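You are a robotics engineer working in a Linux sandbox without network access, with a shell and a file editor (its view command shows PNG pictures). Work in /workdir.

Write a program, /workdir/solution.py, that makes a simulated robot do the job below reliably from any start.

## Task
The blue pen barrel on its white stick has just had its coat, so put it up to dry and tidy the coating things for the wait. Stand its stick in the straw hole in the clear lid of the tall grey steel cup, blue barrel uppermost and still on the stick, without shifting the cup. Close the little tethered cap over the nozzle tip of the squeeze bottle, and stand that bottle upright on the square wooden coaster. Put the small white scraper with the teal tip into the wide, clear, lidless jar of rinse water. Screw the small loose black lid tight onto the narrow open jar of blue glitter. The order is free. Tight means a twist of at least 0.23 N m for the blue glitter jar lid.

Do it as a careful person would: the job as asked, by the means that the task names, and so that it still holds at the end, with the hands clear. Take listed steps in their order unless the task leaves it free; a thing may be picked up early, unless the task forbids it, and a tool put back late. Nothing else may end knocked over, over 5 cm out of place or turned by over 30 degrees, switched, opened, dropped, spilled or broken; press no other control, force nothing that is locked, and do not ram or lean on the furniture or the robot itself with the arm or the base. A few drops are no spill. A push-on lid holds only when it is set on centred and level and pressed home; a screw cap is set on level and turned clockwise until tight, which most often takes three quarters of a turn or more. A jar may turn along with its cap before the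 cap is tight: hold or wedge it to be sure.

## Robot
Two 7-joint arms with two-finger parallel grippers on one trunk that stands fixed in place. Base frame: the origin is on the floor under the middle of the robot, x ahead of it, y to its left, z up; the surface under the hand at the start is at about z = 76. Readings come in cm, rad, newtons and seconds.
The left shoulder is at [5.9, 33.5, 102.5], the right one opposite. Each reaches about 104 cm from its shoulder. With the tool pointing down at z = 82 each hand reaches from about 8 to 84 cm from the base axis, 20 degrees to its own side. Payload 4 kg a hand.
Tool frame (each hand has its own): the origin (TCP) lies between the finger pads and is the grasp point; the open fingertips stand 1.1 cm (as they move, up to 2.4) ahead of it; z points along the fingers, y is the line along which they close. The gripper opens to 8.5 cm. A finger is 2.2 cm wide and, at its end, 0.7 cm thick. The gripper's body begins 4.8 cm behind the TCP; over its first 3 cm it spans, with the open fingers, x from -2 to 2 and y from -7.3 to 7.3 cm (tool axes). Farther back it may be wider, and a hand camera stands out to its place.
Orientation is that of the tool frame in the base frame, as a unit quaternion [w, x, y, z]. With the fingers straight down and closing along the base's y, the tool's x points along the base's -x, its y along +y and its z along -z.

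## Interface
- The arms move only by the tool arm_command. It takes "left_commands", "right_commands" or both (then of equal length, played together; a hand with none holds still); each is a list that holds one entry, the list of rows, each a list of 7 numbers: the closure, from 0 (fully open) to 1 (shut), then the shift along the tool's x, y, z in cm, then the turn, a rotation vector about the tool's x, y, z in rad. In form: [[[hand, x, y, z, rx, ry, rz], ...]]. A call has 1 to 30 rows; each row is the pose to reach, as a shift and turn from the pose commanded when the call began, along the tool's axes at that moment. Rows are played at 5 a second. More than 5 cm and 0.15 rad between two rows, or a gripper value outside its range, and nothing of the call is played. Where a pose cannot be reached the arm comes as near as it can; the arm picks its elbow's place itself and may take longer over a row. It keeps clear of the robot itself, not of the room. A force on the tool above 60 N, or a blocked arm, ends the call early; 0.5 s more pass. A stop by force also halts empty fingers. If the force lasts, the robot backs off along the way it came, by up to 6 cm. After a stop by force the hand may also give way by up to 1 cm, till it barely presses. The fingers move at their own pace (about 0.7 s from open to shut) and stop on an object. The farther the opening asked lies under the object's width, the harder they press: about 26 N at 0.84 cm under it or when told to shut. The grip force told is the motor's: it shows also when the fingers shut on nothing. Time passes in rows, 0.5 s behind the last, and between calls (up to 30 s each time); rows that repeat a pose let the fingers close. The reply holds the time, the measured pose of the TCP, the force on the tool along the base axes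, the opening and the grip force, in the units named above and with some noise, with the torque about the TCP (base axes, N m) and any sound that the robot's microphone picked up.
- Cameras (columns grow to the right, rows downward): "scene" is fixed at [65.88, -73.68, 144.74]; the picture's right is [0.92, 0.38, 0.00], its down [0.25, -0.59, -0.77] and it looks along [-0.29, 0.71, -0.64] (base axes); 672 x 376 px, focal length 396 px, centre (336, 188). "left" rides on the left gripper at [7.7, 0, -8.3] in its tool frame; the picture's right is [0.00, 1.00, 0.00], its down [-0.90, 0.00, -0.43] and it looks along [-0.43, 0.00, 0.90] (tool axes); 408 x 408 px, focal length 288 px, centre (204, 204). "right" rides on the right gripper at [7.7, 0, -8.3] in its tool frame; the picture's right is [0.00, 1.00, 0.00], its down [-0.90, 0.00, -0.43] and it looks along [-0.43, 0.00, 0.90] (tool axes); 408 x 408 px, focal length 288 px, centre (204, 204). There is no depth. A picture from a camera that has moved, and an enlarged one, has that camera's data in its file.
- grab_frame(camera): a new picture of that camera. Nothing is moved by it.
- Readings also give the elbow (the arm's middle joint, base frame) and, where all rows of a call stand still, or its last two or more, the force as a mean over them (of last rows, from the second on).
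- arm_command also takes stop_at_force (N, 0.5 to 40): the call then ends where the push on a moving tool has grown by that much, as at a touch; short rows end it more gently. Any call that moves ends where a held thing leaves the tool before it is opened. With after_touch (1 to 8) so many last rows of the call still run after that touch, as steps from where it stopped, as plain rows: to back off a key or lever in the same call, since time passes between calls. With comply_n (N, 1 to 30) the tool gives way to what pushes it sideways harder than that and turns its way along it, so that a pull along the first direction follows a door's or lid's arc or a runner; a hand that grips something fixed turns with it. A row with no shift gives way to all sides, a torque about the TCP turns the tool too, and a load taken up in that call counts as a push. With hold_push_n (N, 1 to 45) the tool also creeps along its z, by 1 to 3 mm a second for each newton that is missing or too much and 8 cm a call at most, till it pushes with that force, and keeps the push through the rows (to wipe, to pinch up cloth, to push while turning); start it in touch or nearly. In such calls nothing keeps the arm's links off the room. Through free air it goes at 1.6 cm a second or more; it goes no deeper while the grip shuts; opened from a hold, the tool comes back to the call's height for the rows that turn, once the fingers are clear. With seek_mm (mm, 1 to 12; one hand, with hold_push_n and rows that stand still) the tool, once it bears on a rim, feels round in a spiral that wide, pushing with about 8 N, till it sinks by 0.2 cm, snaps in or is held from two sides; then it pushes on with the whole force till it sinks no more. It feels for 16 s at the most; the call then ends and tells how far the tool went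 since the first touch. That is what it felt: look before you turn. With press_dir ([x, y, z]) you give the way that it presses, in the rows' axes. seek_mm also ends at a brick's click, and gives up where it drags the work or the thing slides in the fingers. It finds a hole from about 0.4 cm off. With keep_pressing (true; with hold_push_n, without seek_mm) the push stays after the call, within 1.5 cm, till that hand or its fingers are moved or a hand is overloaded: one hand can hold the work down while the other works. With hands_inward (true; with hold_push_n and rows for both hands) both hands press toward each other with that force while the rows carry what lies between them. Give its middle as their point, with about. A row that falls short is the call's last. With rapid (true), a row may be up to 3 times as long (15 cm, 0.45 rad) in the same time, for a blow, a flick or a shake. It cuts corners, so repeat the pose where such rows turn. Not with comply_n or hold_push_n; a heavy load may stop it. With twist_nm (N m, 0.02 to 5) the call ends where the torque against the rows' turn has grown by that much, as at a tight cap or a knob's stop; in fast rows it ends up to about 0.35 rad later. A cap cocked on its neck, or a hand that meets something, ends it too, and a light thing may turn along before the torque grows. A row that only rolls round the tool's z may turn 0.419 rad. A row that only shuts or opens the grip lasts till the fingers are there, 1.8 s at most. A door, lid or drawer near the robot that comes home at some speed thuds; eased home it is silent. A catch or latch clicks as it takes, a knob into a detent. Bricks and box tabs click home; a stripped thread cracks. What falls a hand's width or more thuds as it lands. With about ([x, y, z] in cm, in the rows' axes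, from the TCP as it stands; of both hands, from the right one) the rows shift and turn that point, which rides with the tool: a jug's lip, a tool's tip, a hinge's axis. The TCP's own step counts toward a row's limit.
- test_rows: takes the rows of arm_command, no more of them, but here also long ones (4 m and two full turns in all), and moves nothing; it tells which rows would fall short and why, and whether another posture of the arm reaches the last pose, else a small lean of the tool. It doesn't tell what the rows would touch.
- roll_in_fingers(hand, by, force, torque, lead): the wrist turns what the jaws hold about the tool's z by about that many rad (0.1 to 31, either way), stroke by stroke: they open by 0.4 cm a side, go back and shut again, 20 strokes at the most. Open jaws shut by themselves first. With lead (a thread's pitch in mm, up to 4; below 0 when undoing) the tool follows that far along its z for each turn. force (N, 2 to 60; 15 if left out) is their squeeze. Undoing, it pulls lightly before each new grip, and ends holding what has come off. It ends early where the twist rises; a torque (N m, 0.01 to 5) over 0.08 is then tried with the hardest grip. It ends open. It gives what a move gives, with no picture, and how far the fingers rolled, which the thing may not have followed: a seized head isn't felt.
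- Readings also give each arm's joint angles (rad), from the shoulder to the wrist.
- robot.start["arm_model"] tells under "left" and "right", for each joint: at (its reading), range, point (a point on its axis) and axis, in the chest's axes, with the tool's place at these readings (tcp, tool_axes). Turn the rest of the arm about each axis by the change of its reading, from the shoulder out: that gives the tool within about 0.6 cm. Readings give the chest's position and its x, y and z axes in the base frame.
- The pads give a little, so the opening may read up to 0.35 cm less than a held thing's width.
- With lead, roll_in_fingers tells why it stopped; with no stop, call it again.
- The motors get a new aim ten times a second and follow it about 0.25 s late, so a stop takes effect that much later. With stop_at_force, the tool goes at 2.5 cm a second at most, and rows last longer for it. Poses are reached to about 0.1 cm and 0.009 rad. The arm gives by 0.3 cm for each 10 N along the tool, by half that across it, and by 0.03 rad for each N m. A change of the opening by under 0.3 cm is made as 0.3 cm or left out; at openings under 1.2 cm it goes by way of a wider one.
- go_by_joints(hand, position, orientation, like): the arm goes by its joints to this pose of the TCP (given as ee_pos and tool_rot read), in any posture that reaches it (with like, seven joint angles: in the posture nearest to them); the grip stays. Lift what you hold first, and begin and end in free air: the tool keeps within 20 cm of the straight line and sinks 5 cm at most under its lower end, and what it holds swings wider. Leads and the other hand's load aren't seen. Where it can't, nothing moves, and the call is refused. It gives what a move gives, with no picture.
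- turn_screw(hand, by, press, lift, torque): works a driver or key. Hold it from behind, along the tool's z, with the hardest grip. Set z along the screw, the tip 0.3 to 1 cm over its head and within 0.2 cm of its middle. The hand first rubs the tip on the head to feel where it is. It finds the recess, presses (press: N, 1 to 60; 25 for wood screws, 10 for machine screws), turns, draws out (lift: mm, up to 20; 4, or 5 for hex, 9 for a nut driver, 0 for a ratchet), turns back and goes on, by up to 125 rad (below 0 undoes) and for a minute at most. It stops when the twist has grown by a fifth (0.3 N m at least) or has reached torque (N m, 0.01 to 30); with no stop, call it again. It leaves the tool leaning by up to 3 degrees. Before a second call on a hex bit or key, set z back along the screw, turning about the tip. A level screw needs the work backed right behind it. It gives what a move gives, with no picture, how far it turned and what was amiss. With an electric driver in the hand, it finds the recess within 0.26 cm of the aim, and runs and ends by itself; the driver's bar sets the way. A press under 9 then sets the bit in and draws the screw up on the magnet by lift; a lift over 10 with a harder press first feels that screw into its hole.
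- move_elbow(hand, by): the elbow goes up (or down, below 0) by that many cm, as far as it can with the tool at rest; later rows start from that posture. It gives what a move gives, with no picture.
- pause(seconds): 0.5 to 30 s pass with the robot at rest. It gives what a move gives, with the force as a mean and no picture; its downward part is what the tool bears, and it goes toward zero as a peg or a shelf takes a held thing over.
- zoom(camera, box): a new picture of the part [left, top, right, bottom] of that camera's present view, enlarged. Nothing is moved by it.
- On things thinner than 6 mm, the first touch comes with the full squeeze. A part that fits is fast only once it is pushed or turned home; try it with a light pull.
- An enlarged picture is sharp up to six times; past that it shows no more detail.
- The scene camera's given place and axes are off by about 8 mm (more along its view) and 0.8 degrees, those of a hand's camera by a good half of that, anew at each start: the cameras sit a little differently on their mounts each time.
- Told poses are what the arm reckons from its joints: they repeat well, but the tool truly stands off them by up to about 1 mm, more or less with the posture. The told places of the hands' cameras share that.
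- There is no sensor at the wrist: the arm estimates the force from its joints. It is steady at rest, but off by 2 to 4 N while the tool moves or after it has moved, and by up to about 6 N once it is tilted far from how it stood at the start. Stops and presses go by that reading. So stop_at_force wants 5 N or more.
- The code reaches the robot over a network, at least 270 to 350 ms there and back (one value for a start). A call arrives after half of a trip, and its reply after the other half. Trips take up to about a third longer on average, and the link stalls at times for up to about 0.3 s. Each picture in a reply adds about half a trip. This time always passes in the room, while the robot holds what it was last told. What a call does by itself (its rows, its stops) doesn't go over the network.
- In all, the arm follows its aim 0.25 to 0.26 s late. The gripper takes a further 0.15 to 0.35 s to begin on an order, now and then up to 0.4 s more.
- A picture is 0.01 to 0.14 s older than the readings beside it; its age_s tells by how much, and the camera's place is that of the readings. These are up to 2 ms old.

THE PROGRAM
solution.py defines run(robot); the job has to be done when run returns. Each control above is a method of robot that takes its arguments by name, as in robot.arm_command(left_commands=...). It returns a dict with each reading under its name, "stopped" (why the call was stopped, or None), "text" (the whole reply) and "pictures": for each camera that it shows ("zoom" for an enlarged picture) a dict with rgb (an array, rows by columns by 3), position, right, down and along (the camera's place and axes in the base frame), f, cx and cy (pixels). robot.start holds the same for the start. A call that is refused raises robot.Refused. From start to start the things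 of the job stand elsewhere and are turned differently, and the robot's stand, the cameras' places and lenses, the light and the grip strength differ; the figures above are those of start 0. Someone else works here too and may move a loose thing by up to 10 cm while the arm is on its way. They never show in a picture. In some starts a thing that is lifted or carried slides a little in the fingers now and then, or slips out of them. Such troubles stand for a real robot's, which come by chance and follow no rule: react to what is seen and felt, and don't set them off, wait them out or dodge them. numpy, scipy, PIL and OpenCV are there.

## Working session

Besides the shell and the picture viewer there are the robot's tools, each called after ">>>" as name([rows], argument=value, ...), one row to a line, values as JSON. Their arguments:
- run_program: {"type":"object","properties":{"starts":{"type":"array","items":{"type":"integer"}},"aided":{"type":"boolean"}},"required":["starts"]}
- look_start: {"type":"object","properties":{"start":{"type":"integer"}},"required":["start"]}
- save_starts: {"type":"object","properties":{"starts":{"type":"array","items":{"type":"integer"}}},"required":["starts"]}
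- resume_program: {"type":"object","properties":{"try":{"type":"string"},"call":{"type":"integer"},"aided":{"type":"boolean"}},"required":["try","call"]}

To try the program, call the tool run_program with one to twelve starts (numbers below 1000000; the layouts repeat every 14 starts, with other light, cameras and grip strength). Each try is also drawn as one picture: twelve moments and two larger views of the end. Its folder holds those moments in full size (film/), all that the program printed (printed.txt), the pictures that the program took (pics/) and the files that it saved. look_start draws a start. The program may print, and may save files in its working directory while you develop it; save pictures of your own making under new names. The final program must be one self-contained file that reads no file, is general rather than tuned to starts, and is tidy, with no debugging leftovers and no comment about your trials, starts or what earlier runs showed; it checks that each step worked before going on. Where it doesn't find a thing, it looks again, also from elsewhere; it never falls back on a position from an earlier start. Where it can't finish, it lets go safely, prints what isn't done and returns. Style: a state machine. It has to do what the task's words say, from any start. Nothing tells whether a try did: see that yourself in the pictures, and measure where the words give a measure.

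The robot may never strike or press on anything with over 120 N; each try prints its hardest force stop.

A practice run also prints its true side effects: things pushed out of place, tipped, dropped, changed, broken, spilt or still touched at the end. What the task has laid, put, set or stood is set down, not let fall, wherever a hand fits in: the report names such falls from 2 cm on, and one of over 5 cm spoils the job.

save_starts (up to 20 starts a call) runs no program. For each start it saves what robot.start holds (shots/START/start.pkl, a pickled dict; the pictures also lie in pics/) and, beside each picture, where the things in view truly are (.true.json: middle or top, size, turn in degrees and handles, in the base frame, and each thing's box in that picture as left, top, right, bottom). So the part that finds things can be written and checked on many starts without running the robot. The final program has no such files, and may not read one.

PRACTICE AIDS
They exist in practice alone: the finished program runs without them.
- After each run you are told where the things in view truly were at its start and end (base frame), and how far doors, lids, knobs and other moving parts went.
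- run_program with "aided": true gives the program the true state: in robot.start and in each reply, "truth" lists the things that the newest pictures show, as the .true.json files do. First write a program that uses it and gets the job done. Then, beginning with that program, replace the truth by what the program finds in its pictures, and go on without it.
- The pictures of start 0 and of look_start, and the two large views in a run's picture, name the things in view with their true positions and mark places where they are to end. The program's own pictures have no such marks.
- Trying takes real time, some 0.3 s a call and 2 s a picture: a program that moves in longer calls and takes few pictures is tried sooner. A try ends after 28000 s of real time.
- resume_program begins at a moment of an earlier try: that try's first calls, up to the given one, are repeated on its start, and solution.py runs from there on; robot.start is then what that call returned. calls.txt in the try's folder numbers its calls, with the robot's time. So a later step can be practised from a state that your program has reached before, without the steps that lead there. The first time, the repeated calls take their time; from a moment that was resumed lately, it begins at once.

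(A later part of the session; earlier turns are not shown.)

```bash
cd /workdir && sed -n 1,420p src/e_job.py
```

```text
# ---------------------------------------------------------------- what is known of the bench

class Bench:
    """The latest sighting of each thing, and the ways to get a new one."""

    THINGS = (STAND, CUP, WATER_JAR, GLITTER_JAR, COASTER, BOTTLE, LID, SCRAPER, PEN)
    VIEWS = ((40, -6, -75, 50), (66, 3, -25, 62), (36, 10, -45, 85), (36, 42, 10, 85))
    TURNERS_FROM_STAND = dots((-38, -31, -24, -17, -10), (-28, -41))

    def __init__(self, rig):
        self.rig, self.seen, self.surveys, self.misses = rig, {}, 0, []

    def __getitem__(self, thing):
        if thing not in self.seen:
            raise Trouble(f"the {thing.name} is not to be seen")
        return self.seen[thing]

    def note(self, thing, seen, doubt=0.0):
        self.seen[thing] = seen
        self.rig.standing[thing.name] = [(*seen.place[:2], radius + doubt, seen.place[2] + height) for radius, height in thing.body]
        return seen

    def forget(self, thing):
        self.seen.pop(thing, None)
        self.rig.standing.pop(thing.name, None)

    def survey(self):
        """Look over the whole bench with both hands, each time from somewhat other places."""
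        rig, pictures = self.rig, []
        rng = np.random.default_rng(self.surveys)
        rig.standing["anything"] = [(220.0, 0.0, 200.0, ROOF)]
        try:
            for arm in rig.arms:
                arm.other.park()
                own = [] if self.surveys else [rig.first[arm.side]]
                for x, y, azimuth, dip in self.VIEWS + min(self.surveys, 1) * rng.uniform(-1, 1, (4, 4)) * (5, 7, 15, 5):
                    own += rig.look(arm, np.array([x, y * arm.sign, TABLE]), azimuth * arm.sign * DEG, dip * DEG, 48, leeway=40)
                rig.lenses[arm.side].calibrate(own)
                pictures += own
        finally:
            del rig.standing["anything"]
        self.surveys += 1
        for thing in self.THINGS:
            seen = thing.find(pictures)
            if seen and thing is BOTTLE and COASTER in self.seen and apart(seen.place, self[COASTER].place) < 5.5:
                seen = thing.find(pictures, seen.place, 2.0, TABLE + COASTER_HEIGHT)
            if seen:
                self.note(thing, seen)
            else:
                self.seen.pop(thing, None)
        if GLITTER_JAR in self.seen and self[GLITTER_JAR].shape is LIDDED_JAR:
            self.forget(LID)
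        if STAND in self.seen:
            rig.back_limit = self[STAND].place[0] + 5
            rig.standing["turners"] = [(*spot, 5.5, CLUTTER_TOP) for spot in self[STAND].place[:2] + self.TURNERS_FROM_STAND]

    def pictures_of(self, arm, target, views, distance, radius=np.inf, leeway=20):
        """Pictures of a place; a view is (degrees round from the arm's side of it, degrees of dip)."""
        straight, pictures = bearing(target - arm.shoulder), []
        for swing, dip in views:
            pictures += self.rig.look(arm, target, straight + arm.sign * swing * DEG, dip * DEG, distance, radius, leeway, pictures)
        return pictures

    def locate(self, thing, arm):
        """Look for a thing where it was; if it is gone from there, look round that place from more sides."""
        last, pictures = self[thing], []
        for swing, distance in ((0, 34), (-45, 44), (45, 44)):
            pictures += self.pictures_of(arm, last.point(0, 0, 0.6 * thing.height), [(swing, 72 - 1.2 * thing.height)], distance)
            seen = pictures and thing.refind(pictures, last)
            if not seen and len(pictures) > 1:
                seen = thing.find(pictures, last.place, MOVED_AT_MOST)
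            if seen:
                return self.note(thing, seen)
        raise Trouble(f"the {thing.name} is not where it was")

    def confirm(self, thing, arm):
        """A sighting of the thing from where the hand is; None if it is gone, and then all round its place is avoided.

        A view counts for nothing if the hand hides the thing, or if it has missed it at this place before.
        """
        last, picture = self[thing], self.rig.grab(arm)
        if picture.sees(last.place + last.shape.edges[:, :3] @ last.frame.T).mean() < 0.25:
            return last
        seen = thing.refind([picture], last)
        if seen and apart(seen.place, last.place) < 1.5:
            return seen
        if any(apart(place, last.place) < 1 and np.linalg.norm(eye - picture.place) < 4 for place, eye in self.misses):
            return last
        self.misses.append((last.place, picture.place))
        self.note(thing, last, doubt=MOVED_AT_MOST)
        return None

    def open_places(self, thing, radius):
        """Roomy places to which a thing of this radius can be drawn in a straight line, the best first."""
        start = self[thing].place
        places = dots(np.arange(*OPEN_STRIP[:2], 4), np.arange(*OPEN_STRIP[2:], 4.5), start[2])
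        x, y, radii, top = np.array([body[1:] for body in self.rig.obstacles(self.rig.left) if body[0] != thing.name]).T
        paths, lengths = np.linspace(start, places, 16), np.linalg.norm(places - start, axis=1)
        gaps = np.hypot(paths[..., :1] - x, paths[..., 1:2] - y) - radii
        free = (gaps > np.minimum(radius + 0.8, gaps[0] - 0.05)).all((0, 2)) & (lengths > 4)
        room = (gaps[-1] - 0.4 * np.minimum(top - TABLE, 18)).min(1)
        costs = 0.1 * lengths + 0.1 * np.abs(places[:, 1]) - np.minimum(room, 9)
        return [places[i] for i in np.argsort(costs) if free[i]][:8]


class Held:
    """A thing in a hand: its pose in the tool frame, and the way back to where it was taken."""

    def __init__(self, arm, thing, seen):
        self.arm, self.thing, self.shape, self.width = arm, thing, seen.shape, arm.width
        self.place, self.frame = arm.to_tool(seen.place) * (1, 0, 1), arm.frame.T @ seen.frame
        if thing.mark:
            self.frame = turn_between(self.frame[:, 0], self.frame[:, 0] * (1, 0, 1)) @ self.frame
        self.taken_at, self.lifted_posture = arm.place, arm.posture

    @property
    def balls(self):
        return self.thing.balls(self.place, self.frame)

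    def tool_pose(self, place, frame):
        """The tool's pose that gives the thing this pose."""
        tool = frame @ self.frame.T
        return place - tool @ self.place, tool

    def righted(self, axis, direction):
        """The thing's frame after the least turn that points one of its axes in a direction."""
        frame = self.arm.frame @ self.frame
        return turn_between(frame[:, axis], direction) @ frame

    def remeasure(self, pictures, gain):
        """See whether the thing has slid or swung in the fingers: then that fits the pictures better by `gain`."""
        pads = np.array([0, 0, fingertip_reach(self.width) - 0.6])

        def posing(guesses):
            swung = Rotation.from_rotvec(guesses[:, 3:]).as_matrix()
            return self.arm.to_base(pads + swung @ (self.place - pads) + guesses[:, :3]), self.arm.frame @ swung @ self.frame

        steps = np.array([0.25, 0.15, 0.25, 0.5 * DEG, 2 * DEG, 0.5 * DEG])
        guesses = dots(np.arange(-8, 9) * 0.25, (-0.2, 0, 0.2), np.arange(-4, 5) * 0.25, 0, np.arange(-24, 25, 2) * DEG, 0)
        firm = self.shape.fit(pictures, posing, np.zeros((1, 6)), 0.25 * steps, 0.08)
        slid = self.shape.fit(pictures, posing, guesses, steps, 0.2)
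        if slid.sure and slid.score > gain * firm.score:
            self.place, self.frame = self.arm.to_tool(slid.place), self.arm.frame.T @ slid.frame


def pinch_pose(spot, frame, width):
    """The tool pose in which the lowest part of the fingertips, shut to this width, is at the spot."""
    corner = -PAD_HALF_WIDTH * np.clip(frame[2, 0] * 1e3, -1, 1)
    return spot - frame @ (corner, 0, fingertip_reach(width)), frame


def raised(pose, up, back=0.0):
    """A pose moved up, and back along the fingers."""
    return pose[0] + up * UP - back * pose[1][:, 2], pose[1]


# ---------------------------------------------------------------- the chores
# A state is a method that acts, checks the outcome and returns the next state, or None when its chore is done.

class Chore:
    """One part of the job. Its states begin with `find`; `is_done` looks whether its goal holds."""

    goal = ""
    may_undo = ()

    def __init__(self, bench):
        self.bench, self.rig = bench, bench.rig
        self.arm = None
        self.done, self.failures = False, 0

    def nearer_arm(self, thing):
        arm = min(self.rig.arms, key=lambda arm: apart(arm.shoulder, self.bench[thing].place))
        arm.other.park()
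        return arm

    def plan_with_carry(self, thing, options, costs, opening, placings):
        """The grasps after which one of the `placings(arm, place, frame, **rules)` can follow, with its cost added."""
        seen = self.bench[thing]

        def workable(arm):
            scene = dict(width=opening, other=arm.other.balls(arm.other.parked_posture))
            for plan in arm.plans(options, costs, touching=[thing.name], **scene)[:40]:
                tool_place, tool = plan.poses[-1]
                place, frame = (seen.place - tool_place) @ tool, tool.T @ seen.frame
                for onward in placings(arm, place, frame, start=plan.postures[0], load=thing.balls(place, frame), **scene)[:1]:
                    plan.cost += onward.cost
                    yield plan

        return [plan for arm in self.rig.arms for plan in islice(workable(arm), 4)]

    def glides(self, thing, goals, swings, lift, arm, place, frame, **rules):
        """Plans that carry a thing low over the bench straight to one of the goals, turning it by one of the swings."""
        if arm.held:
            start, tool = arm.to_base(place), arm.frame
        else:
            start, tool = self.bench[thing].point(0, 0, lift), self.bench[thing].frame @ frame.T
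        options, costs, shares = [], [], np.linspace(0, 1, 7)
        for (rank, goal), swing in product(enumerate(goals), np.multiply(swings, DEG)):
            spots, tools = np.linspace(start, at_height(goal, start[2]), 7), [turn(UP, share * swing) @ tool for share in shares]
            poses = [(spot - turned @ place, turned) for spot, turned in zip(spots, tools)]
            options.append(poses + [raised(poses[-1], 1, back=9)])
            costs.append(0.4 * rank + 0.5 * abs(swing))
        return arm.plans(options, costs, tries=1, touching=[thing.name], **rules)

    def approach(self, plans, opening, what):
        """Bring a hand, opened so far, to the start of the cheapest plan to which there is a way; returns that plan."""
        for plan in sorted(plans, key=lambda plan: plan.cost)[:8]:
            self.arm = arm = plan.arm
            if not arm.other.way_out:
                arm.other.park()
            arm.jaws(opening)
            if arm.fly(plan.postures[0]):
                return plan
        raise Trouble(f"no way to reach the {what}")

    def grasp(self, thing, plans, opening, width, squeeze=FULL_OPEN):
        """Go in by one of the plans and grip, looking on the way; the thing's sighting, or None if it was no longer there."""
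        plan = self.approach(plans, opening, thing.name)
        arm, planned = plan.arm, self.bench[thing]
        seen = self.bench.confirm(thing, arm)
        if seen:
            spin = seen.frame @ planned.frame.T
            poses = [(seen.place + spin @ (place - planned.place), spin @ frame) for place, frame in plan.poses]
            arm.way_out = poses[-2::-1]
            self.bench.note(thing, seen)
            arm.ease(*poses)
        if not (seen and self.bench.confirm(thing, arm)):
            arm.way_out = [(at_height(arm.place, max(arm.place[2], CLUTTER_TOP, TABLE + thing.height + 8)), arm.frame)]
            arm.back_out()
            return None
        arm.jaws(width + 0.4, rows=3)
        arm.jaws(max(0.0, width - squeeze), rows=3)
        if abs(arm.width - width) > 0.45 or arm.reading("finger_force") < 3:
            raise Trouble(f"the fingers missed the {thing.name}")
        return seen

    def pick_up(self, thing, plans, opening, width, lift, **squeeze):
        """Grasp and lift; whether the thing was there."""
        seen = self.grasp(thing, plans, opening, width, **squeeze)
        if seen:
            arm = self.arm
            arm.held = Held(arm, thing, seen)
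            self.bench.forget(thing)
            arm.move(arm.place + lift * UP, step=min(1.5, lift / 5))
            self.check_grip()
            arm.held.lifted_posture, arm.way_out = arm.posture, []
        return bool(seen)

    def check_grip(self):
        if not self.arm.grips:
            raise Trouble(f"the {self.arm.held.thing.name} slipped out of the fingers")

    def leave(self, opening):
        """Let go of the held thing where it stands and draw the hand back."""
        arm, held = self.arm, self.arm.held
        self.bench.note(held.thing, Sighting(held.shape, arm.to_base(held.place), held.righted(2, UP), 1.0))
        arm.let_go(opening - arm.width)
        arm.way_out = [raised((arm.place, arm.frame), 1, back=9)]
        arm.back_out()

    def shunt(self, thing, grasps, width, goals, swings=(0,)):
        """Move a thing, just clear of the bench, to the first of the goals that can be reached."""
        opening, height = width + 1.8, self.bench[thing].place[2]
        glides = partial(self.glides, thing, goals, swings, 0.6)
        plans = goals and self.plan_with_carry(thing, [[raised(pose, 4, back=6), pose] for pose in grasps], 0.0, opening, glides)
        if self.pick_up(thing, plans, opening, width, lift=0.6):
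            arm = self.arm
            arm.way_out = [(arm.place, arm.frame)]
            arm.ease(*cheapest(glides(arm, arm.held.place, arm.held.frame, margin=0.0), f"move the {thing.name}").poses[1:-1])
            self.check_grip()
            arm.lower(arm.held.taken_at[2])
            self.leave(opening)
            self.bench[thing].place[2] = height

    def watch(self, target, focus, views, distance, radius):
        """The free hand measures the held thing and its target; whether the target is still there."""
        pictures = self.bench.pictures_of(self.arm.other, focus, views, distance, radius, leeway=70)
        self.check_grip()
        seen = target.refind(pictures or [self.rig.grab(self.arm)], self.bench[target])
        if not seen:
            self.bench.locate(target, self.arm.other)
            return False
        self.bench.note(target, seen)
        if len(pictures) > 1:
            self.arm.held.remeasure(pictures, gain=1.0)
        else:
            self.arm.held.remeasure(pictures + [self.rig.grab(self.arm)], gain=1.3)
        return True

    def may_let_go(self, target):
        """The free hand takes a last look at the target; if it has been moved, the load is drawn out again."""
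        if self.bench.confirm(target, self.arm.other):
            return True
        self.arm.back_out()
        self.bench.locate(target, self.arm.other)
        return False


class RinseScraper(Chore):
    goal = "put the scraper into the jar of rinse water"

    def find(self):
        if SCRAPER not in self.bench.seen:
            return self.check
        self.bench.locate(SCRAPER, self.nearer_arm(SCRAPER))
        return self.pick

    def pick(self):
        scraper = self.bench[SCRAPER]
        spot = at_height(scraper.point(-4.5, 0, 0), TABLE + 0.17)
        ways = [(pitch, flipped) for pitch in (55, 66, 77, 88, 99) for flipped in (False, True)]
        poses = [pinch_pose(spot, tool_frame(scraper.azimuth, pitch * DEG, flipped), 2.2) for pitch, flipped in ways]
        plans = self.plan_with_carry(SCRAPER, [[raised(pose, 9), pose] for pose in poses],
                                     [0.03 * abs(pitch - 68) + 1.0 * flipped for pitch, flipped in ways], 4.4, self.placings)
        if not plans:
            return self.draw_out
        return self.carry if self.pick_up(SCRAPER, plans, 4.4, 2.15, lift=9) else self.find

    def draw_out(self):
        """The end of the handle is hemmed in: take the scraper by its middle and lay it in the open."""
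        scraper = self.bench[SCRAPER]
        grasps = [pinch_pose(at_height(scraper.point(along, 0, 0), TABLE + 0.17), tool_frame(scraper.azimuth, pitch * DEG, flipped), 2.2)
                  for along, pitch, flipped in product((-3, 1), (50, 70, 90, 110, 130), (False, True))]
        self.shunt(SCRAPER, grasps, 2.3, self.bench.open_places(SCRAPER, 5.5), swings=(-30, 30, -70, 70))
        return self.find

    def placings(self, arm, place, frame, **rules):
        """Plans that hold the scraper, teal tip down, over the jar and then in it."""
        middle = self.bench[WATER_JAR].point(0, 0, 5.8)
        ways = [(azimuth, lean) for azimuth in circle(20) for lean in (-12, 0, 12)]
        tools = [turn(UP, azimuth) @ turn((0, 1, 0), (90 + lean) * DEG) @ frame.T for azimuth, lean in ways]
        poses = [(middle - tool @ place, tool) for tool in tools]
        return arm.plans([[raised(pose, 12), pose] for pose in poses], [0.01 * abs(lean + 12) for _, lean in ways],
                         touching=[WATER_JAR.name], **rules)

    def carry(self):
        self.arm.other.park()
        held = self.arm.held
        self.arm.begin(self.placings(self.arm, held.place, held.frame), "reach the water jar")
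        self.check_grip()
        return self.aim

    def aim(self):
        there = self.watch(WATER_JAR, self.bench[WATER_JAR].point(0, 0, 11), [(0, 35)], 36, 13)
        return self.sink if there else self.carry

    def sink(self):
        arm, jar = self.arm, self.bench[WATER_JAR]
        frame = arm.frame @ arm.held.frame
        if frame[2, 0] > -np.cos(16 * DEG):
            frame = arm.held.righted(0, -UP)
        pose = arm.held.tool_pose(jar.point(0, 0, 5.8), frame)
        arm.way_out = [raised(pose, 11)]
        arm.ease(raised(pose, 11), raised(pose, 1.4))
        arm.lower(pose[0][2] - 0.6)
        if not self.may_let_go(WATER_JAR):
            return self.carry
        arm.let_go(1.2)
        arm.way_out = [raised((arm.place, arm.frame), 2, back=2), raised(pose, 10, back=4)]
        arm.back_out()
        return self.check

    def check(self):
        if not self.is_done(self.arm or self.nearer_arm(WATER_JAR)):
            raise Trouble("the scraper does not show in the jar")

    def is_done(self, arm):
        jar = self.bench[WATER_JAR]
        inside = np.vstack([jar.place + ring(radius, z, 16)[:, :3] for radius in (0.8, 1.8, 2.7) for z in (1.0, 2.0, 3.0)])
        for view in ((0, 80), (-50, 45), (50, 45)):
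            for picture in self.bench.pictures_of(arm, jar.point(0, 0, 4), [view], 30, 9):
                teal = picture.layer("teal", 0.2 * picture.scale(jar.place))
                if picture.sample(teal, picture.project(inside)).max() > 0.15:
                    return True
        return False


class CloseGlitterJar(Chore):
    goal = "screw the black lid tight onto the glitter jar"

    TWIST = 0.35
    LEAST_TURN = 3.6
    SEATED = TABLE + JAR_HEIGHT - 0.68
    HALF_STROKE = 32 * DEG
    JAR_WIDTH, LID_WIDTH, PICKING_WIDTH, STROKING_WIDTH = 4.0, 4.7, 6.6, 6.0
    TIPS_OVER_RIM = 0.25

    def __init__(self, bench):
        super().__init__(bench)
        self.holder, self.home, self.rolls = None, None, ()
        self.turned, self.unscrewed, self.tight = 0.0, False, False

    def find(self):
        if self.bench.locate(GLITTER_JAR, self.nearer_arm(GLITTER_JAR)).shape is OPEN_JAR:
            self.bench.locate(LID, self.nearer_arm(LID))
        return self.return_jar if self.tight else self.hold

    @property
    def top(self):
        """The place of the TCP that turns the lid."""
        return at_height(self.bench[GLITTER_JAR].place, self.SEATED + self.TIPS_OVER_RIM + fingertip_reach(self.LID_WIDTH))

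    def lid_grasps(self, arm, holder_posture):
        spot = self.bench[LID].point(0, 0, self.TIPS_OVER_RIM)
        poses = [pinch_pose(spot, tool_frame(azimuth, 90 * DEG), self.LID_WIDTH) for azimuth in circle(15)]
        return arm.plans([[raised(pose, JAR_HEIGHT + 5), pose] for pose in poses], width=self.PICKING_WIDTH, touching=[LID.name],
                         other=arm.other.balls(holder_posture, width=self.JAR_WIDTH))

    def turnings(self, arm, holder_posture, start=None, margin=1.0):
        """Plans that come down on the jar with room for the strokes of the wrist; the two hands may come close."""
        options = [[(self.top + up * UP, tool_frame(azimuth + share * self.HALF_STROKE, 90 * DEG))
                    for up, share in ((6, 1), (0, 1), (0, 0), (0, -1))] for azimuth in circle(10)]
        middles, radii, behind = arm.other.balls(holder_posture, width=self.JAR_WIDTH)
        return arm.plans(options, start=start, width=self.STROKING_WIDTH, margin=margin, touching=[GLITTER_JAR.name],
                         other=(middles, radii - 0.8, behind))

    def holding_cost(self, grip):
        """The cost of a grip on the jar with that of the other hand's work beside it; inf if that can't be done."""
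        cost = grip.cost
        for planner in [self.turnings] + [self.lid_grasps] * (self.bench[GLITTER_JAR].shape is OPEN_JAR):
```

```bash
cd /workdir && sed -n 421,830p src/e_job.py
```

```text
            if np.isfinite(cost):
                cost += min((plan.cost for plan in planner(grip.arm.other, grip.postures[-1])), default=np.inf)
        return cost

    def hold(self):
        """One hand grips the jar low down from the side."""
        jar = self.bench[GLITTER_JAR]
        ways = [(azimuth, *way) for azimuth in circle(10)
                for way in ((17, False, 4.0), (21, False, 3.7), (26, False, 3.2), (36, True, 3.0), (42, True, 2.1))]
        poses = [raised((jar.point(0, 0, z), tool_frame(azimuth, pitch * DEG, flipped)), 0, back=1.0) for azimuth, pitch, flipped, z in ways]
        grips = self.rig.plans([[raised(pose, 10, back=2), pose] for pose in poses], [0.06 * way[1] for way in ways], 14,
                               width=5.6, touching=[GLITTER_JAR.name])
        for grip in grips:
            grip.cost = self.holding_cost(grip)
        grips = [grip for grip in grips if np.isfinite(grip.cost)]
        if not grips or (self.failures >= 2 and self.home is None):
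            return self.draw_out
        seen = self.grasp(GLITTER_JAR, grips, 5.6, self.JAR_WIDTH)
        if not seen:
            return self.find
        self.holder, self.arm = self.arm, self.arm.other
        seen.place = self.holder.to_base(self.holder.to_tool((seen.place + jar.place) / 2) * (1, 0, 1))
        return self.pick if seen.shape is OPEN_JAR else self.carry

    def draw_out(self):
        """There is no room for both hands: bring the lid into the open if it is hemmed in, else the jar."""
        jar = self.bench[GLITTER_JAR]
        if jar.shape is OPEN_JAR and not any(self.lid_grasps(arm, arm.other.parked_posture) for arm in self.rig.arms):
            grasps = [pinch_pose(self.bench[LID].point(0, 0, self.TIPS_OVER_RIM), tool_frame(azimuth, pitch * DEG), self.LID_WIDTH)
                      for azimuth, pitch in product(circle(20), (50, 70))]
            self.shunt(LID, grasps, self.LID_WIDTH, self.bench.open_places(LID, 2.4))
        else:
            self.home = jar.place if self.home is None else self.home
            self.shunt_jar(self.bench.open_places(GLITTER_JAR, 2.4))
        return self.find

    def shunt_jar(self, goals):
        jar = self.bench[GLITTER_JAR]
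        grasps = [raised((jar.point(0, 0, JAR_HEIGHT - 0.6), tool_frame(azimuth, pitch * DEG)), 0, back=0.6)
                  for azimuth, pitch in product(circle(20), (30, 50, 70, 90, 110, 130))]
        self.shunt(GLITTER_JAR, grasps, self.JAR_WIDTH if jar.shape is OPEN_JAR else self.LID_WIDTH, goals)

    def pick(self):
        arm, holding = self.arm, self.holder.posture
        plans = self.lid_grasps(arm, holding)[:8]
        for plan in plans:
            plan.cost += min((onward.cost for onward in self.turnings(arm, holding, plan.postures[0])), default=99)
        if self.pick_up(LID, plans, self.PICKING_WIDTH, self.LID_WIDTH, JAR_HEIGHT + 5):
            return self.carry
        self.bench.locate(LID, arm)
        return self.pick

    def carry(self):
        arm = self.arm
        poses = arm.begin(self.turnings(arm, self.holder.posture, margin=0.6), "turn the lid").poses
        arm.way_out, self.rolls = poses[:1], (poses[1][1], poses[-1][1])
        return self.seat if arm.held else self.tighten

    def seat(self):
        """Set the lid on level; if it bears on the rim, press it and then feel round till it sinks over the neck."""
        arm, jar = self.arm, self.bench[GLITTER_JAR]
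        self.check_grip()
        pose = arm.held.tool_pose(at_height(jar.place, self.SEATED), arm.held.righted(2, UP))
        for feeling in ({}, {"seek_mm": 7}, {"seek_mm": 12}):
            arm.ease(raised(pose, 2))
            arm.lower(pose[0][2] - 0.6, step=0.1)
            felt = ""
            if arm.place[2] > pose[0][2] + 0.3:
                felt = arm.play([[arm.closure, 0, 0, 0, 0, 0, 0]] * 10, hold_push_n=8, **feeling)["stopped"] or ""
            self.check_grip()
            if arm.place[2] < pose[0][2] + 0.3 or "sank" in felt:
                arm.held, jar.shape, self.turned = None, LIDDED_JAR, 0.0
                return self.tighten
        raise Trouble("the lid does not go over the jar's neck")

    def stroke(self, start, end, **options):
        """Take a new grip on the lid at one roll of the wrist and turn to the other; whether the turn was stopped."""
        arm = self.arm
        arm.jaws(self.STROKING_WIDTH, rows=2)
        arm.ease((self.top, start))
        arm.jaws(0.0, rows=4)
        if abs(arm.width - self.LID_WIDTH) > 0.4:
            raise Trouble("the fingers missed the lid on the jar")
        reply = arm.follow([(arm.place - 0.05 * UP, end)], swing=0.1, **options)
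        self.turned += wrap(bearing(start[:, 0]) - bearing(arm.frame[:, 0]))
        return bool(reply["stopped"])

    def tighten(self):
        """Tight is when the twist stops three strokes running, the last of them at once."""
        stops = 0
        for _ in range(14):
            before = self.turned
            stops = stops + 1 if self.stroke(*self.rolls, twist_nm=self.TWIST) else 0
            if stops >= 3 and self.turned - before < 0.5:
                return self.release if self.turned > self.LEAST_TURN or self.unscrewed else self.unscrew
        raise Trouble("the lid does not get tight")

    def unscrew(self):
        """A lid that binds early is cocked; turned back and let go, it settles level."""
        self.unscrewed = True
        for _ in range(int(self.turned / (2 * self.HALF_STROKE)) + 2):
            self.stroke(*self.rolls[::-1])
        self.turned = 0.0
        return self.tighten

    def release(self):
        self.tight = True
        self.arm.let_go(self.STROKING_WIDTH - self.arm.width)
        self.arm.back_out()
        self.arm.park()
        self.holder.let_go(1.8)
        self.holder.back_out()
        return self.return_jar

    def return_jar(self):
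        if self.home is None or apart(self.bench[GLITTER_JAR].place, self.home) < 2.5:
            return self.check
        way = unit(self.bench[GLITTER_JAR].place - self.home)
        self.shunt_jar([self.home + short * way for short in (0.5, 2.0)])
        return self.find

    def check(self):
        if not self.is_done(self.nearer_arm(GLITTER_JAR)):
            raise Trouble("the lid does not show on the jar")

    def is_done(self, arm):
        jar = self.bench[GLITTER_JAR]
        seen = GLITTER_JAR.find(self.bench.pictures_of(arm, jar.point(0, 0, 4), [(0, 50)], 30, 10, leeway=50), jar.place, 1.5)
        return bool(seen) and self.bench.note(GLITTER_JAR, seen).shape is LIDDED_JAR


class CapBottle(Chore):
    goal = "close the tip cap of the squeeze bottle"

    # Where the flank of the shut fingers meets the strap on its way up and over: (distance from the axis, height).
    SWEEP = ((4.6, 16.5), (3.76, 17.85), (3.3, 18.6), (2.73, 19.15), (2.05, 19.35), (1.2, 19.35))

    def __init__(self, bench):
        super().__init__(bench)
        self.cap, self.sweeps = None, 0

    def find(self):
        self.arm = self.nearer_arm(BOTTLE)
        self.bench.locate(BOTTLE, self.arm)
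        return self.check

    def check(self):
        if self.is_done(self.arm):
            return None
        return self.sweep if self.cap else self.find

    def is_done(self, arm):
        bottle = self.bench[BOTTLE]
        pictures = self.bench.pictures_of(arm, bottle.point(0, 0, 18), [(-35, 35), (0, 70), (30, 35)], 24, 4.8)
        nozzle = NOZZLE.find(pictures, bottle.place, 1.0, bottle.place[2]) if len(pictures) > 1 else None
        self.cap = nozzle and find_tip_cap(pictures, nozzle)
        if self.cap:
            bottle.place = nozzle.place
        return bool(self.cap) and self.cap.frame[2, 2] > np.cos(7 * DEG)

    def sweep(self):
        bottle = self.bench[BOTTLE]
        outward = bearing(self.cap.frame[:, 1]) - 90 * DEG
        stations = np.array(self.SWEEP)
        stations[-1, 0] -= 0.15 * min(self.sweeps, 2)
        spots = [bottle.place + distance * heading(outward) + height * UP for distance, height in stations]
        options, costs = [], []
        for skew, roll, side in dots((0, -15, 15, -30, 30, -45, 45), (0, -25, 25, -50, 50, -70, 70), (1, -1)):
            frame = tool_frame(outward + skew * DEG, 90 * DEG, flipped=side > 0) @ turn((1, 0, 0), roll * DEG)
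            flank = frame @ (side * PAD_HALF_WIDTH, 0, fingertip_reach(0) - 1.2)
            poses = [(spot - flank, frame) for spot in spots]
            options.append([raised(poses[0], 8), *poses])
            costs.append(0.03 * abs(skew) + 0.02 * abs(roll) + 0.5 * (side < 0))
        plan = self.approach(self.rig.plans(options, costs, 3, width=0.0, touching=[BOTTLE.name]), 0.0, "tip cap")
        arm = self.arm
        if not self.bench.confirm(BOTTLE, arm):
            return self.find
        arm.way_out = [plan.poses[0]]
        arm.ease(plan.poses[1])
        arm.ease(*plan.poses[2:], step=0.2)
        self.sweeps += 1
        clear = (arm.place + 1.5 * heading(outward), arm.frame)
        arm.way_out = [clear, raised(clear, 7)]
        arm.back_out()
        arm.jaws(FULL_OPEN)
        return self.check if self.bench.confirm(BOTTLE, arm) else self.find


class ShelveBottle(Chore):
    goal = "stand the squeeze bottle on the coaster"
    may_undo = (CapBottle,)

    LIFT = 2.4

    def find(self):
        arm = self.nearer_arm(BOTTLE)
        if self.is_done(arm):
            return None
        self.bench.locate(BOTTLE, arm)
        return self.pick

    def pick(self):
        bottle = self.bench[BOTTLE]
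        poses = [raised((bottle.point(0, 0, 11), tool_frame(azimuth, pitch * DEG)), 0, back=0.2)
                 for azimuth in circle(15) for pitch in (18, 26)]
        options = [[(place - 9 * heading(bearing(frame[:, 2])) + 4 * UP, frame), (place, frame)] for place, frame in poses]
        plans = self.plan_with_carry(BOTTLE, options, 0.0, FULL_OPEN, self.placings)
        return self.carry if self.pick_up(BOTTLE, plans, FULL_OPEN, 6.05, self.LIFT, squeeze=0.7) else self.find

    def placings(self, arm, place, frame, **rules):
        return self.glides(BOTTLE, [self.bench[COASTER].place], (0, -20, 20, -40, 40), self.LIFT, arm, place, frame, **rules)

    def carry(self):
        arm = self.arm
        arm.other.park()
        poses = cheapest(self.placings(arm, arm.held.place, arm.held.frame, margin=0.0), "reach the coaster").poses
        arm.way_out.insert(0, (arm.place, arm.frame))
        arm.ease(*poses[1:-1])
        self.check_grip()
        return self.aim

    def aim(self):
        there = self.watch(COASTER, self.bench[COASTER].point(0, 0, 8), [(0, 35)], 38, 15)
        return self.set_down if there else self.carry

    def set_down(self):
        arm = self.arm
        foot = self.bench[COASTER].point(0, 0, COASTER_HEIGHT)
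        pose = arm.held.tool_pose(foot, arm.held.righted(2, UP))
        arm.ease((at_height(pose[0], max(arm.place[2], pose[0][2] + 0.8)), pose[1]))
        way_back, arm.way_out = arm.way_out, [(arm.place, arm.frame)]
        touched = arm.lower(pose[0][2] - 1.0, step=0.12)
        if not (touched and self.may_let_go(COASTER)):
            arm.back_out()
            arm.way_out = way_back
            return self.carry
        self.leave(FULL_OPEN)
        self.bench[BOTTLE].place = foot
        return self.check

    def check(self):
        if not self.is_done(self.arm.other):
            raise Trouble("the bottle does not show on the coaster")

    def is_done(self, arm):
        last = self.bench[COASTER]
        pictures = self.bench.pictures_of(arm, last.point(0, 0, 7), [(0, 45)], 38)
        coaster = COASTER.refind(pictures, last)
        coaster = self.bench.note(COASTER, coaster) if coaster else self.bench.locate(COASTER, arm)
        if apart(self.bench[BOTTLE].place, coaster.place) > 3:
            return False
        bottle = BOTTLE.find(pictures, coaster.place, 4.0, TABLE + COASTER_HEIGHT)
        return bool(bottle) and apart(self.bench.note(BOTTLE, bottle).place, coaster.place) < 1.8


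class StandPen(Chore):
    goal = "stand the pen's stick in the straw hole of the cup"

    DEPTH = 9.3

    def find(self):
        if PEN not in self.bench.seen:
            return self.check
        self.bench.locate(PEN, self.nearer_arm(PEN))
        return self.pick

    def pick(self):
        """Only the bare stick is gripped, well short of the wet barrel."""
        pen = self.bench[PEN]
        frames = [tool_frame(pen.azimuth + np.pi, 80 * DEG, flipped) for flipped in (True, False)]
        poses = [pinch_pose(at_height(pen.point(PAD_HALF_WIDTH, 0, 0), TABLE + 0.22), frame, 0.7) for frame in frames]
        plans = self.plan_with_carry(PEN, [[raised(pose, 13), pose] for pose in poses], (0.0, 1.5), 3.0, self.placings)
        return self.carry if self.pick_up(PEN, plans, 3.0, 0.65, lift=13) else self.find

    def placings(self, arm, place, frame, **rules):
        """Plans that hold the stick upright over the hole, then in it, and then draw the hand back."""
        grip = self.bench[CUP].point(0, 0, HOLE_HEIGHT - self.DEPTH + STICK_GRIP)
        tools = [turn(UP, azimuth) @ turn((0, 1, 0), -90 * DEG) @ frame.T for azimuth in circle(10)]
        poses = [(grip - tool @ place, tool) for tool in tools]
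        return arm.plans([[raised(pose, self.DEPTH + 5), pose, raised(pose, 1, back=5)] for pose in poses], touching=[CUP.name], **rules)

    def carry(self):
        self.arm.other.park()
        held = self.arm.held
        self.arm.begin(self.placings(self.arm, held.place, held.frame), "reach the cup")
        self.check_grip()
        return self.aim

    def aim(self):
        there = self.watch(CUP, self.bench[CUP].point(0, 0, HOLE_HEIGHT + 9), [(-35, 25), (35, 25)], 32, 14)
        return self.insert if there else self.carry

    def insert(self):
        arm, cup = self.arm, self.bench[CUP]
        pose = arm.held.tool_pose(cup.point(0, 0, HOLE_HEIGHT + STICK_GRIP), arm.held.righted(0, UP))
        arm.way_out = [raised(pose, 5)]
        arm.ease(raised(pose, 4), raised(pose, 1.5))
        arm.lower(max(pose[0][2] - self.DEPTH - 0.6, cup.place[2] + 19.6), step=0.3)
        self.check_grip()
        if arm.place[2] > pose[0][2] - 0.7 * self.DEPTH:
            arm.back_out()
            return self.aim
        if not self.may_let_go(CUP):
            return self.carry
        arm.let_go(0.8)
        arm.jaws(5.5, rows=4)
        arm.way_out = [raised((arm.place, arm.frame), 1, back=7)]
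        arm.back_out()
        return self.check

    def check(self):
        self.rig.standing[PEN.name] = [(*self.bench[CUP].place[:2], 2.5, TABLE + 39)]
        if not self.is_done(self.arm.other if self.arm else self.nearer_arm(CUP)):
            raise Trouble("the pen does not show upright in the cup")

    def is_done(self, arm):
        hole = self.bench[CUP].point(0, 0, HOLE_HEIGHT)

        def posing(guesses):
            frames = Rotation.from_rotvec(guesses * (1, 1, 0)).as_matrix() @ turn((0, 1, 0), -90 * DEG)
            return hole + frames[:, :, 0] * guesses[:, 2:], frames

        leans = np.arange(-20, 21, 2) * DEG
        guesses = dots(leans, leans, STICK_GRIP - self.DEPTH + np.arange(-2, 5) * 0.5)
        pictures = self.bench.pictures_of(arm, hole + 9 * UP, [(20, 25)], 34, 15)
        return bool(pictures) and PEN.shapes[0].fit(pictures, posing, guesses, (2 * DEG, 2 * DEG, 0.5), 0.3).sure


# ---------------------------------------------------------------- the job

class Job:
    """The state machine: survey, then the states of each chore in turn, and `recover` after any trouble."""

    TRIES = 5
    VISITS = 5

    def __init__(self, robot):
        self.rig = Rig(robot)
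        self.bench = Bench(self.rig)
        self.chores = [kind(self.bench) for kind in (RinseScraper, CloseGlitterJar, CapBottle, ShelveBottle, StandPen)]
        self.chore, self.visits = self.chores[0], Counter()

    def run(self):
        state = self.survey
        while state != self.report:
            try:
                self.visits[state] += 1
                if self.visits[state] > self.VISITS:
                    raise Trouble(f"no headway in state '{state.__name__}'")
                state = state() or self.chore_done
            except (Trouble, self.rig.robot.Refused) as trouble:
                print(f"Trouble in '{state.__name__}' ({self.chore.goal}): {trouble}")
                self.chore.failures += 1
                state = self.recover if self.visits[self.recover] < 3 else self.report
        self.report()

    def survey(self):
        self.bench.survey()
        return self.choose

    def choose(self):
        waiting = [chore for chore in self.chores if not chore.done and chore.failures < self.TRIES]
        if not waiting:
            return self.stand_clear
        self.chore = min(waiting, key=lambda chore: chore.failures // 2)
        self.visits.clear()
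        return self.chore.find

    def chore_done(self):
        """What this chore may have undone is looked at again."""
        for chore in self.chores:
            chore.done = chore is self.chore or (chore.done and not isinstance(chore, self.chore.may_undo))
        return self.choose

    def recover(self):
        """Put back what is held, open the hands and draw them out, the upper one first; then look anew."""
        for arm in sorted(self.rig.arms, key=lambda arm: -arm.place[2]):
            if arm.grips:
                self.put_back(arm)
            if arm.held:
                arm.way_out = [raised((arm.place, arm.frame), 2, back=9)]
            if arm.way_out and arm.width > 0.3:
                arm.let_go(2.2)
            arm.held = None
            arm.back_out()
            arm.park()
        return self.survey

    def put_back(self, arm):
        arm.back_out()
        if apart(arm.place, arm.held.taken_at) > 1 and not arm.fly(arm.held.lifted_posture):
            raise Trouble(f"no way to take the {arm.held.thing.name} back")
        arm.lower(arm.held.taken_at[2] - 0.1, step=0.4)

    def stand_clear(self):
        for arm in self.rig.arms:
            arm.park()
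        return self.report

    def report(self):
        for chore in self.chores:
            print(f"{'Done' if chore.done else 'NOT DONE'}: {chore.goal}")


def run(robot):
    Job(robot).run()
```

```bash
cd /workdir && pkill -f mockrand; cat src/*.py dev/trace.py dev/full.py > solution.py && python3 -c "import solution" && cat dev/trace.py dev/full.py && cat tools/sumry.py
```

```text
# ---- development tracing (not part of the final program)
import pickle, time
np.set_printoptions(precision=2, suppress=True, linewidth=220)
TRUTH={}; PICS=[]; NCALL=[0]; TAG=['']; WATCH=[]; _LOG=open('trace.txt','w')
def log(*a): print(*a,file=_LOG,flush=True)
def _short(t):
    return f"{t['name'][-9:]}:{t.get('centre')}"+(f" now={t['now']}" if 'now' in t else '')+(f" y{t['yaw']} t{t.get('tilt')}" if 'yaw' in t else '')
_call=Rig.call
def _traced(self, control, **kw):
    NCALL[0]+=1
    try: r=_call(self, control, **kw)
    except self.robot.Refused as e:
        log(f'[{NCALL[0]}] {control} REFUSED',e); raise
    for t in r.get('truth',[]): TRUTH[t['name']]=dict(t,n=NCALL[0])
    seen=[_short(t) for t in r.get('truth',[]) if t['name'] in WATCH]
    if 'left_ee_pos' in r:
        sides=[kw['hand']] if 'hand' in kw else [s for s in ('left','right') if f'{s}_commands' in kw] or ['left','right']
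        extra=[l for l in r['text'].split('\n') if not l.startswith(('left_','right_','chest','clock','left joints','right joints'))]
        opts={k:v for k,v in kw.items() if k not in('left_commands','right_commands','hand','position','orientation','like')}
        for s in sides:
            a=getattr(self,s)
            log(f"[{NCALL[0]} t={r['clock']}] {control[:3]} {s[0]} p={a.place} F={a.reading('wrist_force')} T={a.reading('ft_torque')} w={a.width} gf={a.reading('finger_force')}"
                  +(f" dq={np.abs(a.posture-kw['like']).max():.2f}" if 'like' in kw else ''),opts or '',[e.split('; the commanded')[0] for e in extra] or '',*seen)
    else: log(f"[{NCALL[0]}] {control} {kw.get('camera','')} #{len(PICS)}",*seen)
    return r
Rig.call=_traced
_pic=Rig.picture
def _kept(self,data,camera):
    p=_pic(self,data,camera); p.index=len(PICS)
    PICS.append(dict(data={k:(v if k!='rgb' else cv2.imencode('.png',np.ascontiguousarray(v,np.uint8))[1]) for k,v in data.items()},camera=camera,balls=p.robot_balls,n=NCALL[0],tag=TAG[0],truth=dict(TRUTH),
        hands={a.side:(a.place,a.frame,a.width) for a in self.arms},held={a.side:(a.held.thing.name,a.held.place,a.held.frame) for a in self.arms if a.held}))
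    return p
Rig.picture=_kept
def dump(rig):
    pickle.dump(dict(pics=PICS,mounts={k:l.mount for k,l in rig.lenses.items()},truth=TRUTH),open('dump.pkl','wb'))
def truth_start(robot):
    for t in robot.start.get('truth',[]): TRUTH[t['name']]=dict(t,n=0)
def T(name,key='centre'): return np.array(TRUTH[name][key],float)

# ---- dev wrapper for the full job
import traceback
NAMES={'water jar':'rinse water jar','glitter jar':'blue glitter jar','bottle':'squeeze bottle','nozzle':'squeeze bottle','black lid':'blue glitter jar lid','coaster':'wooden coaster'}
def true_pose(name,t=None):
    t=t or TRUTH
    c=lambda n:np.array(t[n]['centre'],float)
    try:
        if name=='scraper':
            a=t['silicone scraper']['yaw']*DEG; return c('silicone scraper')-.5*heading(a+np.pi/2),a+3*DEG
        if name=='pen':
            a=(t['pen stick']['yaw']-90)*DEG; return c('pen stick')+(STICK_GRIP-9.5)*heading(a),a
        if name=='cup': return c('clear cup lid')-[0,.4,0],None
        if name=='coaster': return c('wooden coaster'),t['wooden coaster']['yaw']*DEG
        return c(NAMES[name]),None
    except KeyError: return None,None
SHAPE_NAME={id(s):(t.name,i) for t in (*Bench.THINGS,NOZZLE) for i,s in enumerate(t.shapes)}; SHAPE_NAME[id(TIP_CAP)]=('tipcap',0)
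_fit=Shape.fit
def _fit_logged(self,pictures,posing,guesses,steps,blur):
    t0=time.process_time(); s=_fit(self,pictures,posing,guesses,steps,blur)
    name,i=SHAPE_NAME.get(id(self),('?',0)); p,a=true_pose(name)
    err='' if p is None else f' err={(s.place-p)[:2]}'+('' if a is None else f' da={wrap(s.azimuth-a)/DEG:.0f}')
    if name=='tipcap': err=f' open={np.arccos(s.frame[2,2])/DEG:.0f} true={TRUTH.get("bottle tip cap",{}).get("now")}'
    log(f"   fit {name}{i} pics={[q.index for q in pictures] if len(pictures)<5 else len(pictures)} {s.score:.2f}{'' if s.sure else ' UNSURE'} at {s.place}{err} {time.process_time()-t0:.1f}s")
    return s
Shape.fit=_fit_logged
def _wrap_state(cls,name):
    f=getattr(cls,name)
    def g(self,*a,**k):
        TAG[0]=f'{cls.__name__}.{name}'; log(f'== {TAG[0]} cpu={time.process_time():.0f}')
        try: return f(self,*a,**k)
        except Trouble as e: log('!! TROUBLE',e); raise
    g.__name__=name; setattr(cls,name,g)
import inspect
for _c in (*Chore.__subclasses__(),Job):
    for _n,_f in list(vars(_c).items()):
        if inspect.isfunction(_f) and not _n.startswith('_') and _f.__code__.co_argcount==1 and _n not in('lift','run'): _wrap_state(_c,_n)
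_moved={}
_call2=Rig.call
def _watch_moves(self,control,**kw):
    r=_call2(self,control,**kw)
    for t in r.get('truth',[]):
        if 'centre' in t and 'scrap ' not in t['name']+' ' and t['name'] in MOVERS:
            key=(*t['centre'],t.get('tilt',0)/5,t.get('now',0)/5)
            if t['name'] in _moved and np.abs(np.subtract(key,_moved[t['name']])).max()>0.25: log('   ~~',_short(t))
            if t['name'] not in _moved or np.abs(np.subtract(key,_moved[t['name']])).max()>0.25: _moved[t['name']]=key
    return r
MOVERS={*NAMES.values(),'silicone scraper','pen stick','clear cup lid','bottle tip cap'}
Rig.call=_watch_moves
def run(robot):
    truth_start(robot)
    for t in TRUTH.values():
        if t['name'] in MOVERS: _moved[t['name']]=(*t['centre'],t.get('tilt',0)/5,t.get('now',0)/5); log('   ..',_short(t))
    job=Job(robot)
    try: job.run()
    except Exception: log(traceback.format_exc()); raise
    finally:
        log('END clock',job.rig.readings['clock'],'cpu',time.process_time()); print('clock',job.rig.readings['clock'],'calls',NCALL[0],'pics',len(PICS))
        dump(job.rig)
"""sumry.py folders: one line a run: state sequence oddities, forces after flights, stops"""
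import sys,re,glob,collections
for d in sys.argv[1:]:
    L=open(f'{d}/trace.txt').read().split('\n'); st=[l.split()[1] for l in L if l.startswith('== ')]
    c=collections.Counter(st); base={'CapBottle.find':2,'CapBottle.check':3}
    odd={k.replace('CloseGlitter','').replace('Rinse',''):v for k,v in c.items() if not k.startswith('Job.cho') and (v>base.get(k,1) or k.endswith(('draw_out','unscrew','recover')))}
    F=0; state=''; notes=[]
    for l in L:
        if l.startswith('== '): state=l.split()[1].split('.')[1]
        m=re.search(r'F=\[([^\]]*)\]',l)
        if m and ' go_ ' in l: F=max(F,sum(float(x)**2 for x in m[1].split())**.5)
        if 'hold_push' in l: notes.append('seek' if 'seek' in l else 'press')
        if re.search('thud|crack|sound|other arm|left the tool|REFUSED|blocked',l): notes.append(state+':'+l.split()[0]+' '+re.search('thud|crack|sound.{0,30}|other arm|left the tool|REFUSED|blocked',l)[0])
    tw=','.join((re.search(r'stopped in row (\d+)',l) or ['',''])[1] for l in L if 'twist_nm' in l)
    print(d.split('start')[-1],odd,f'F{F:.0f}',tw,*notes)
```

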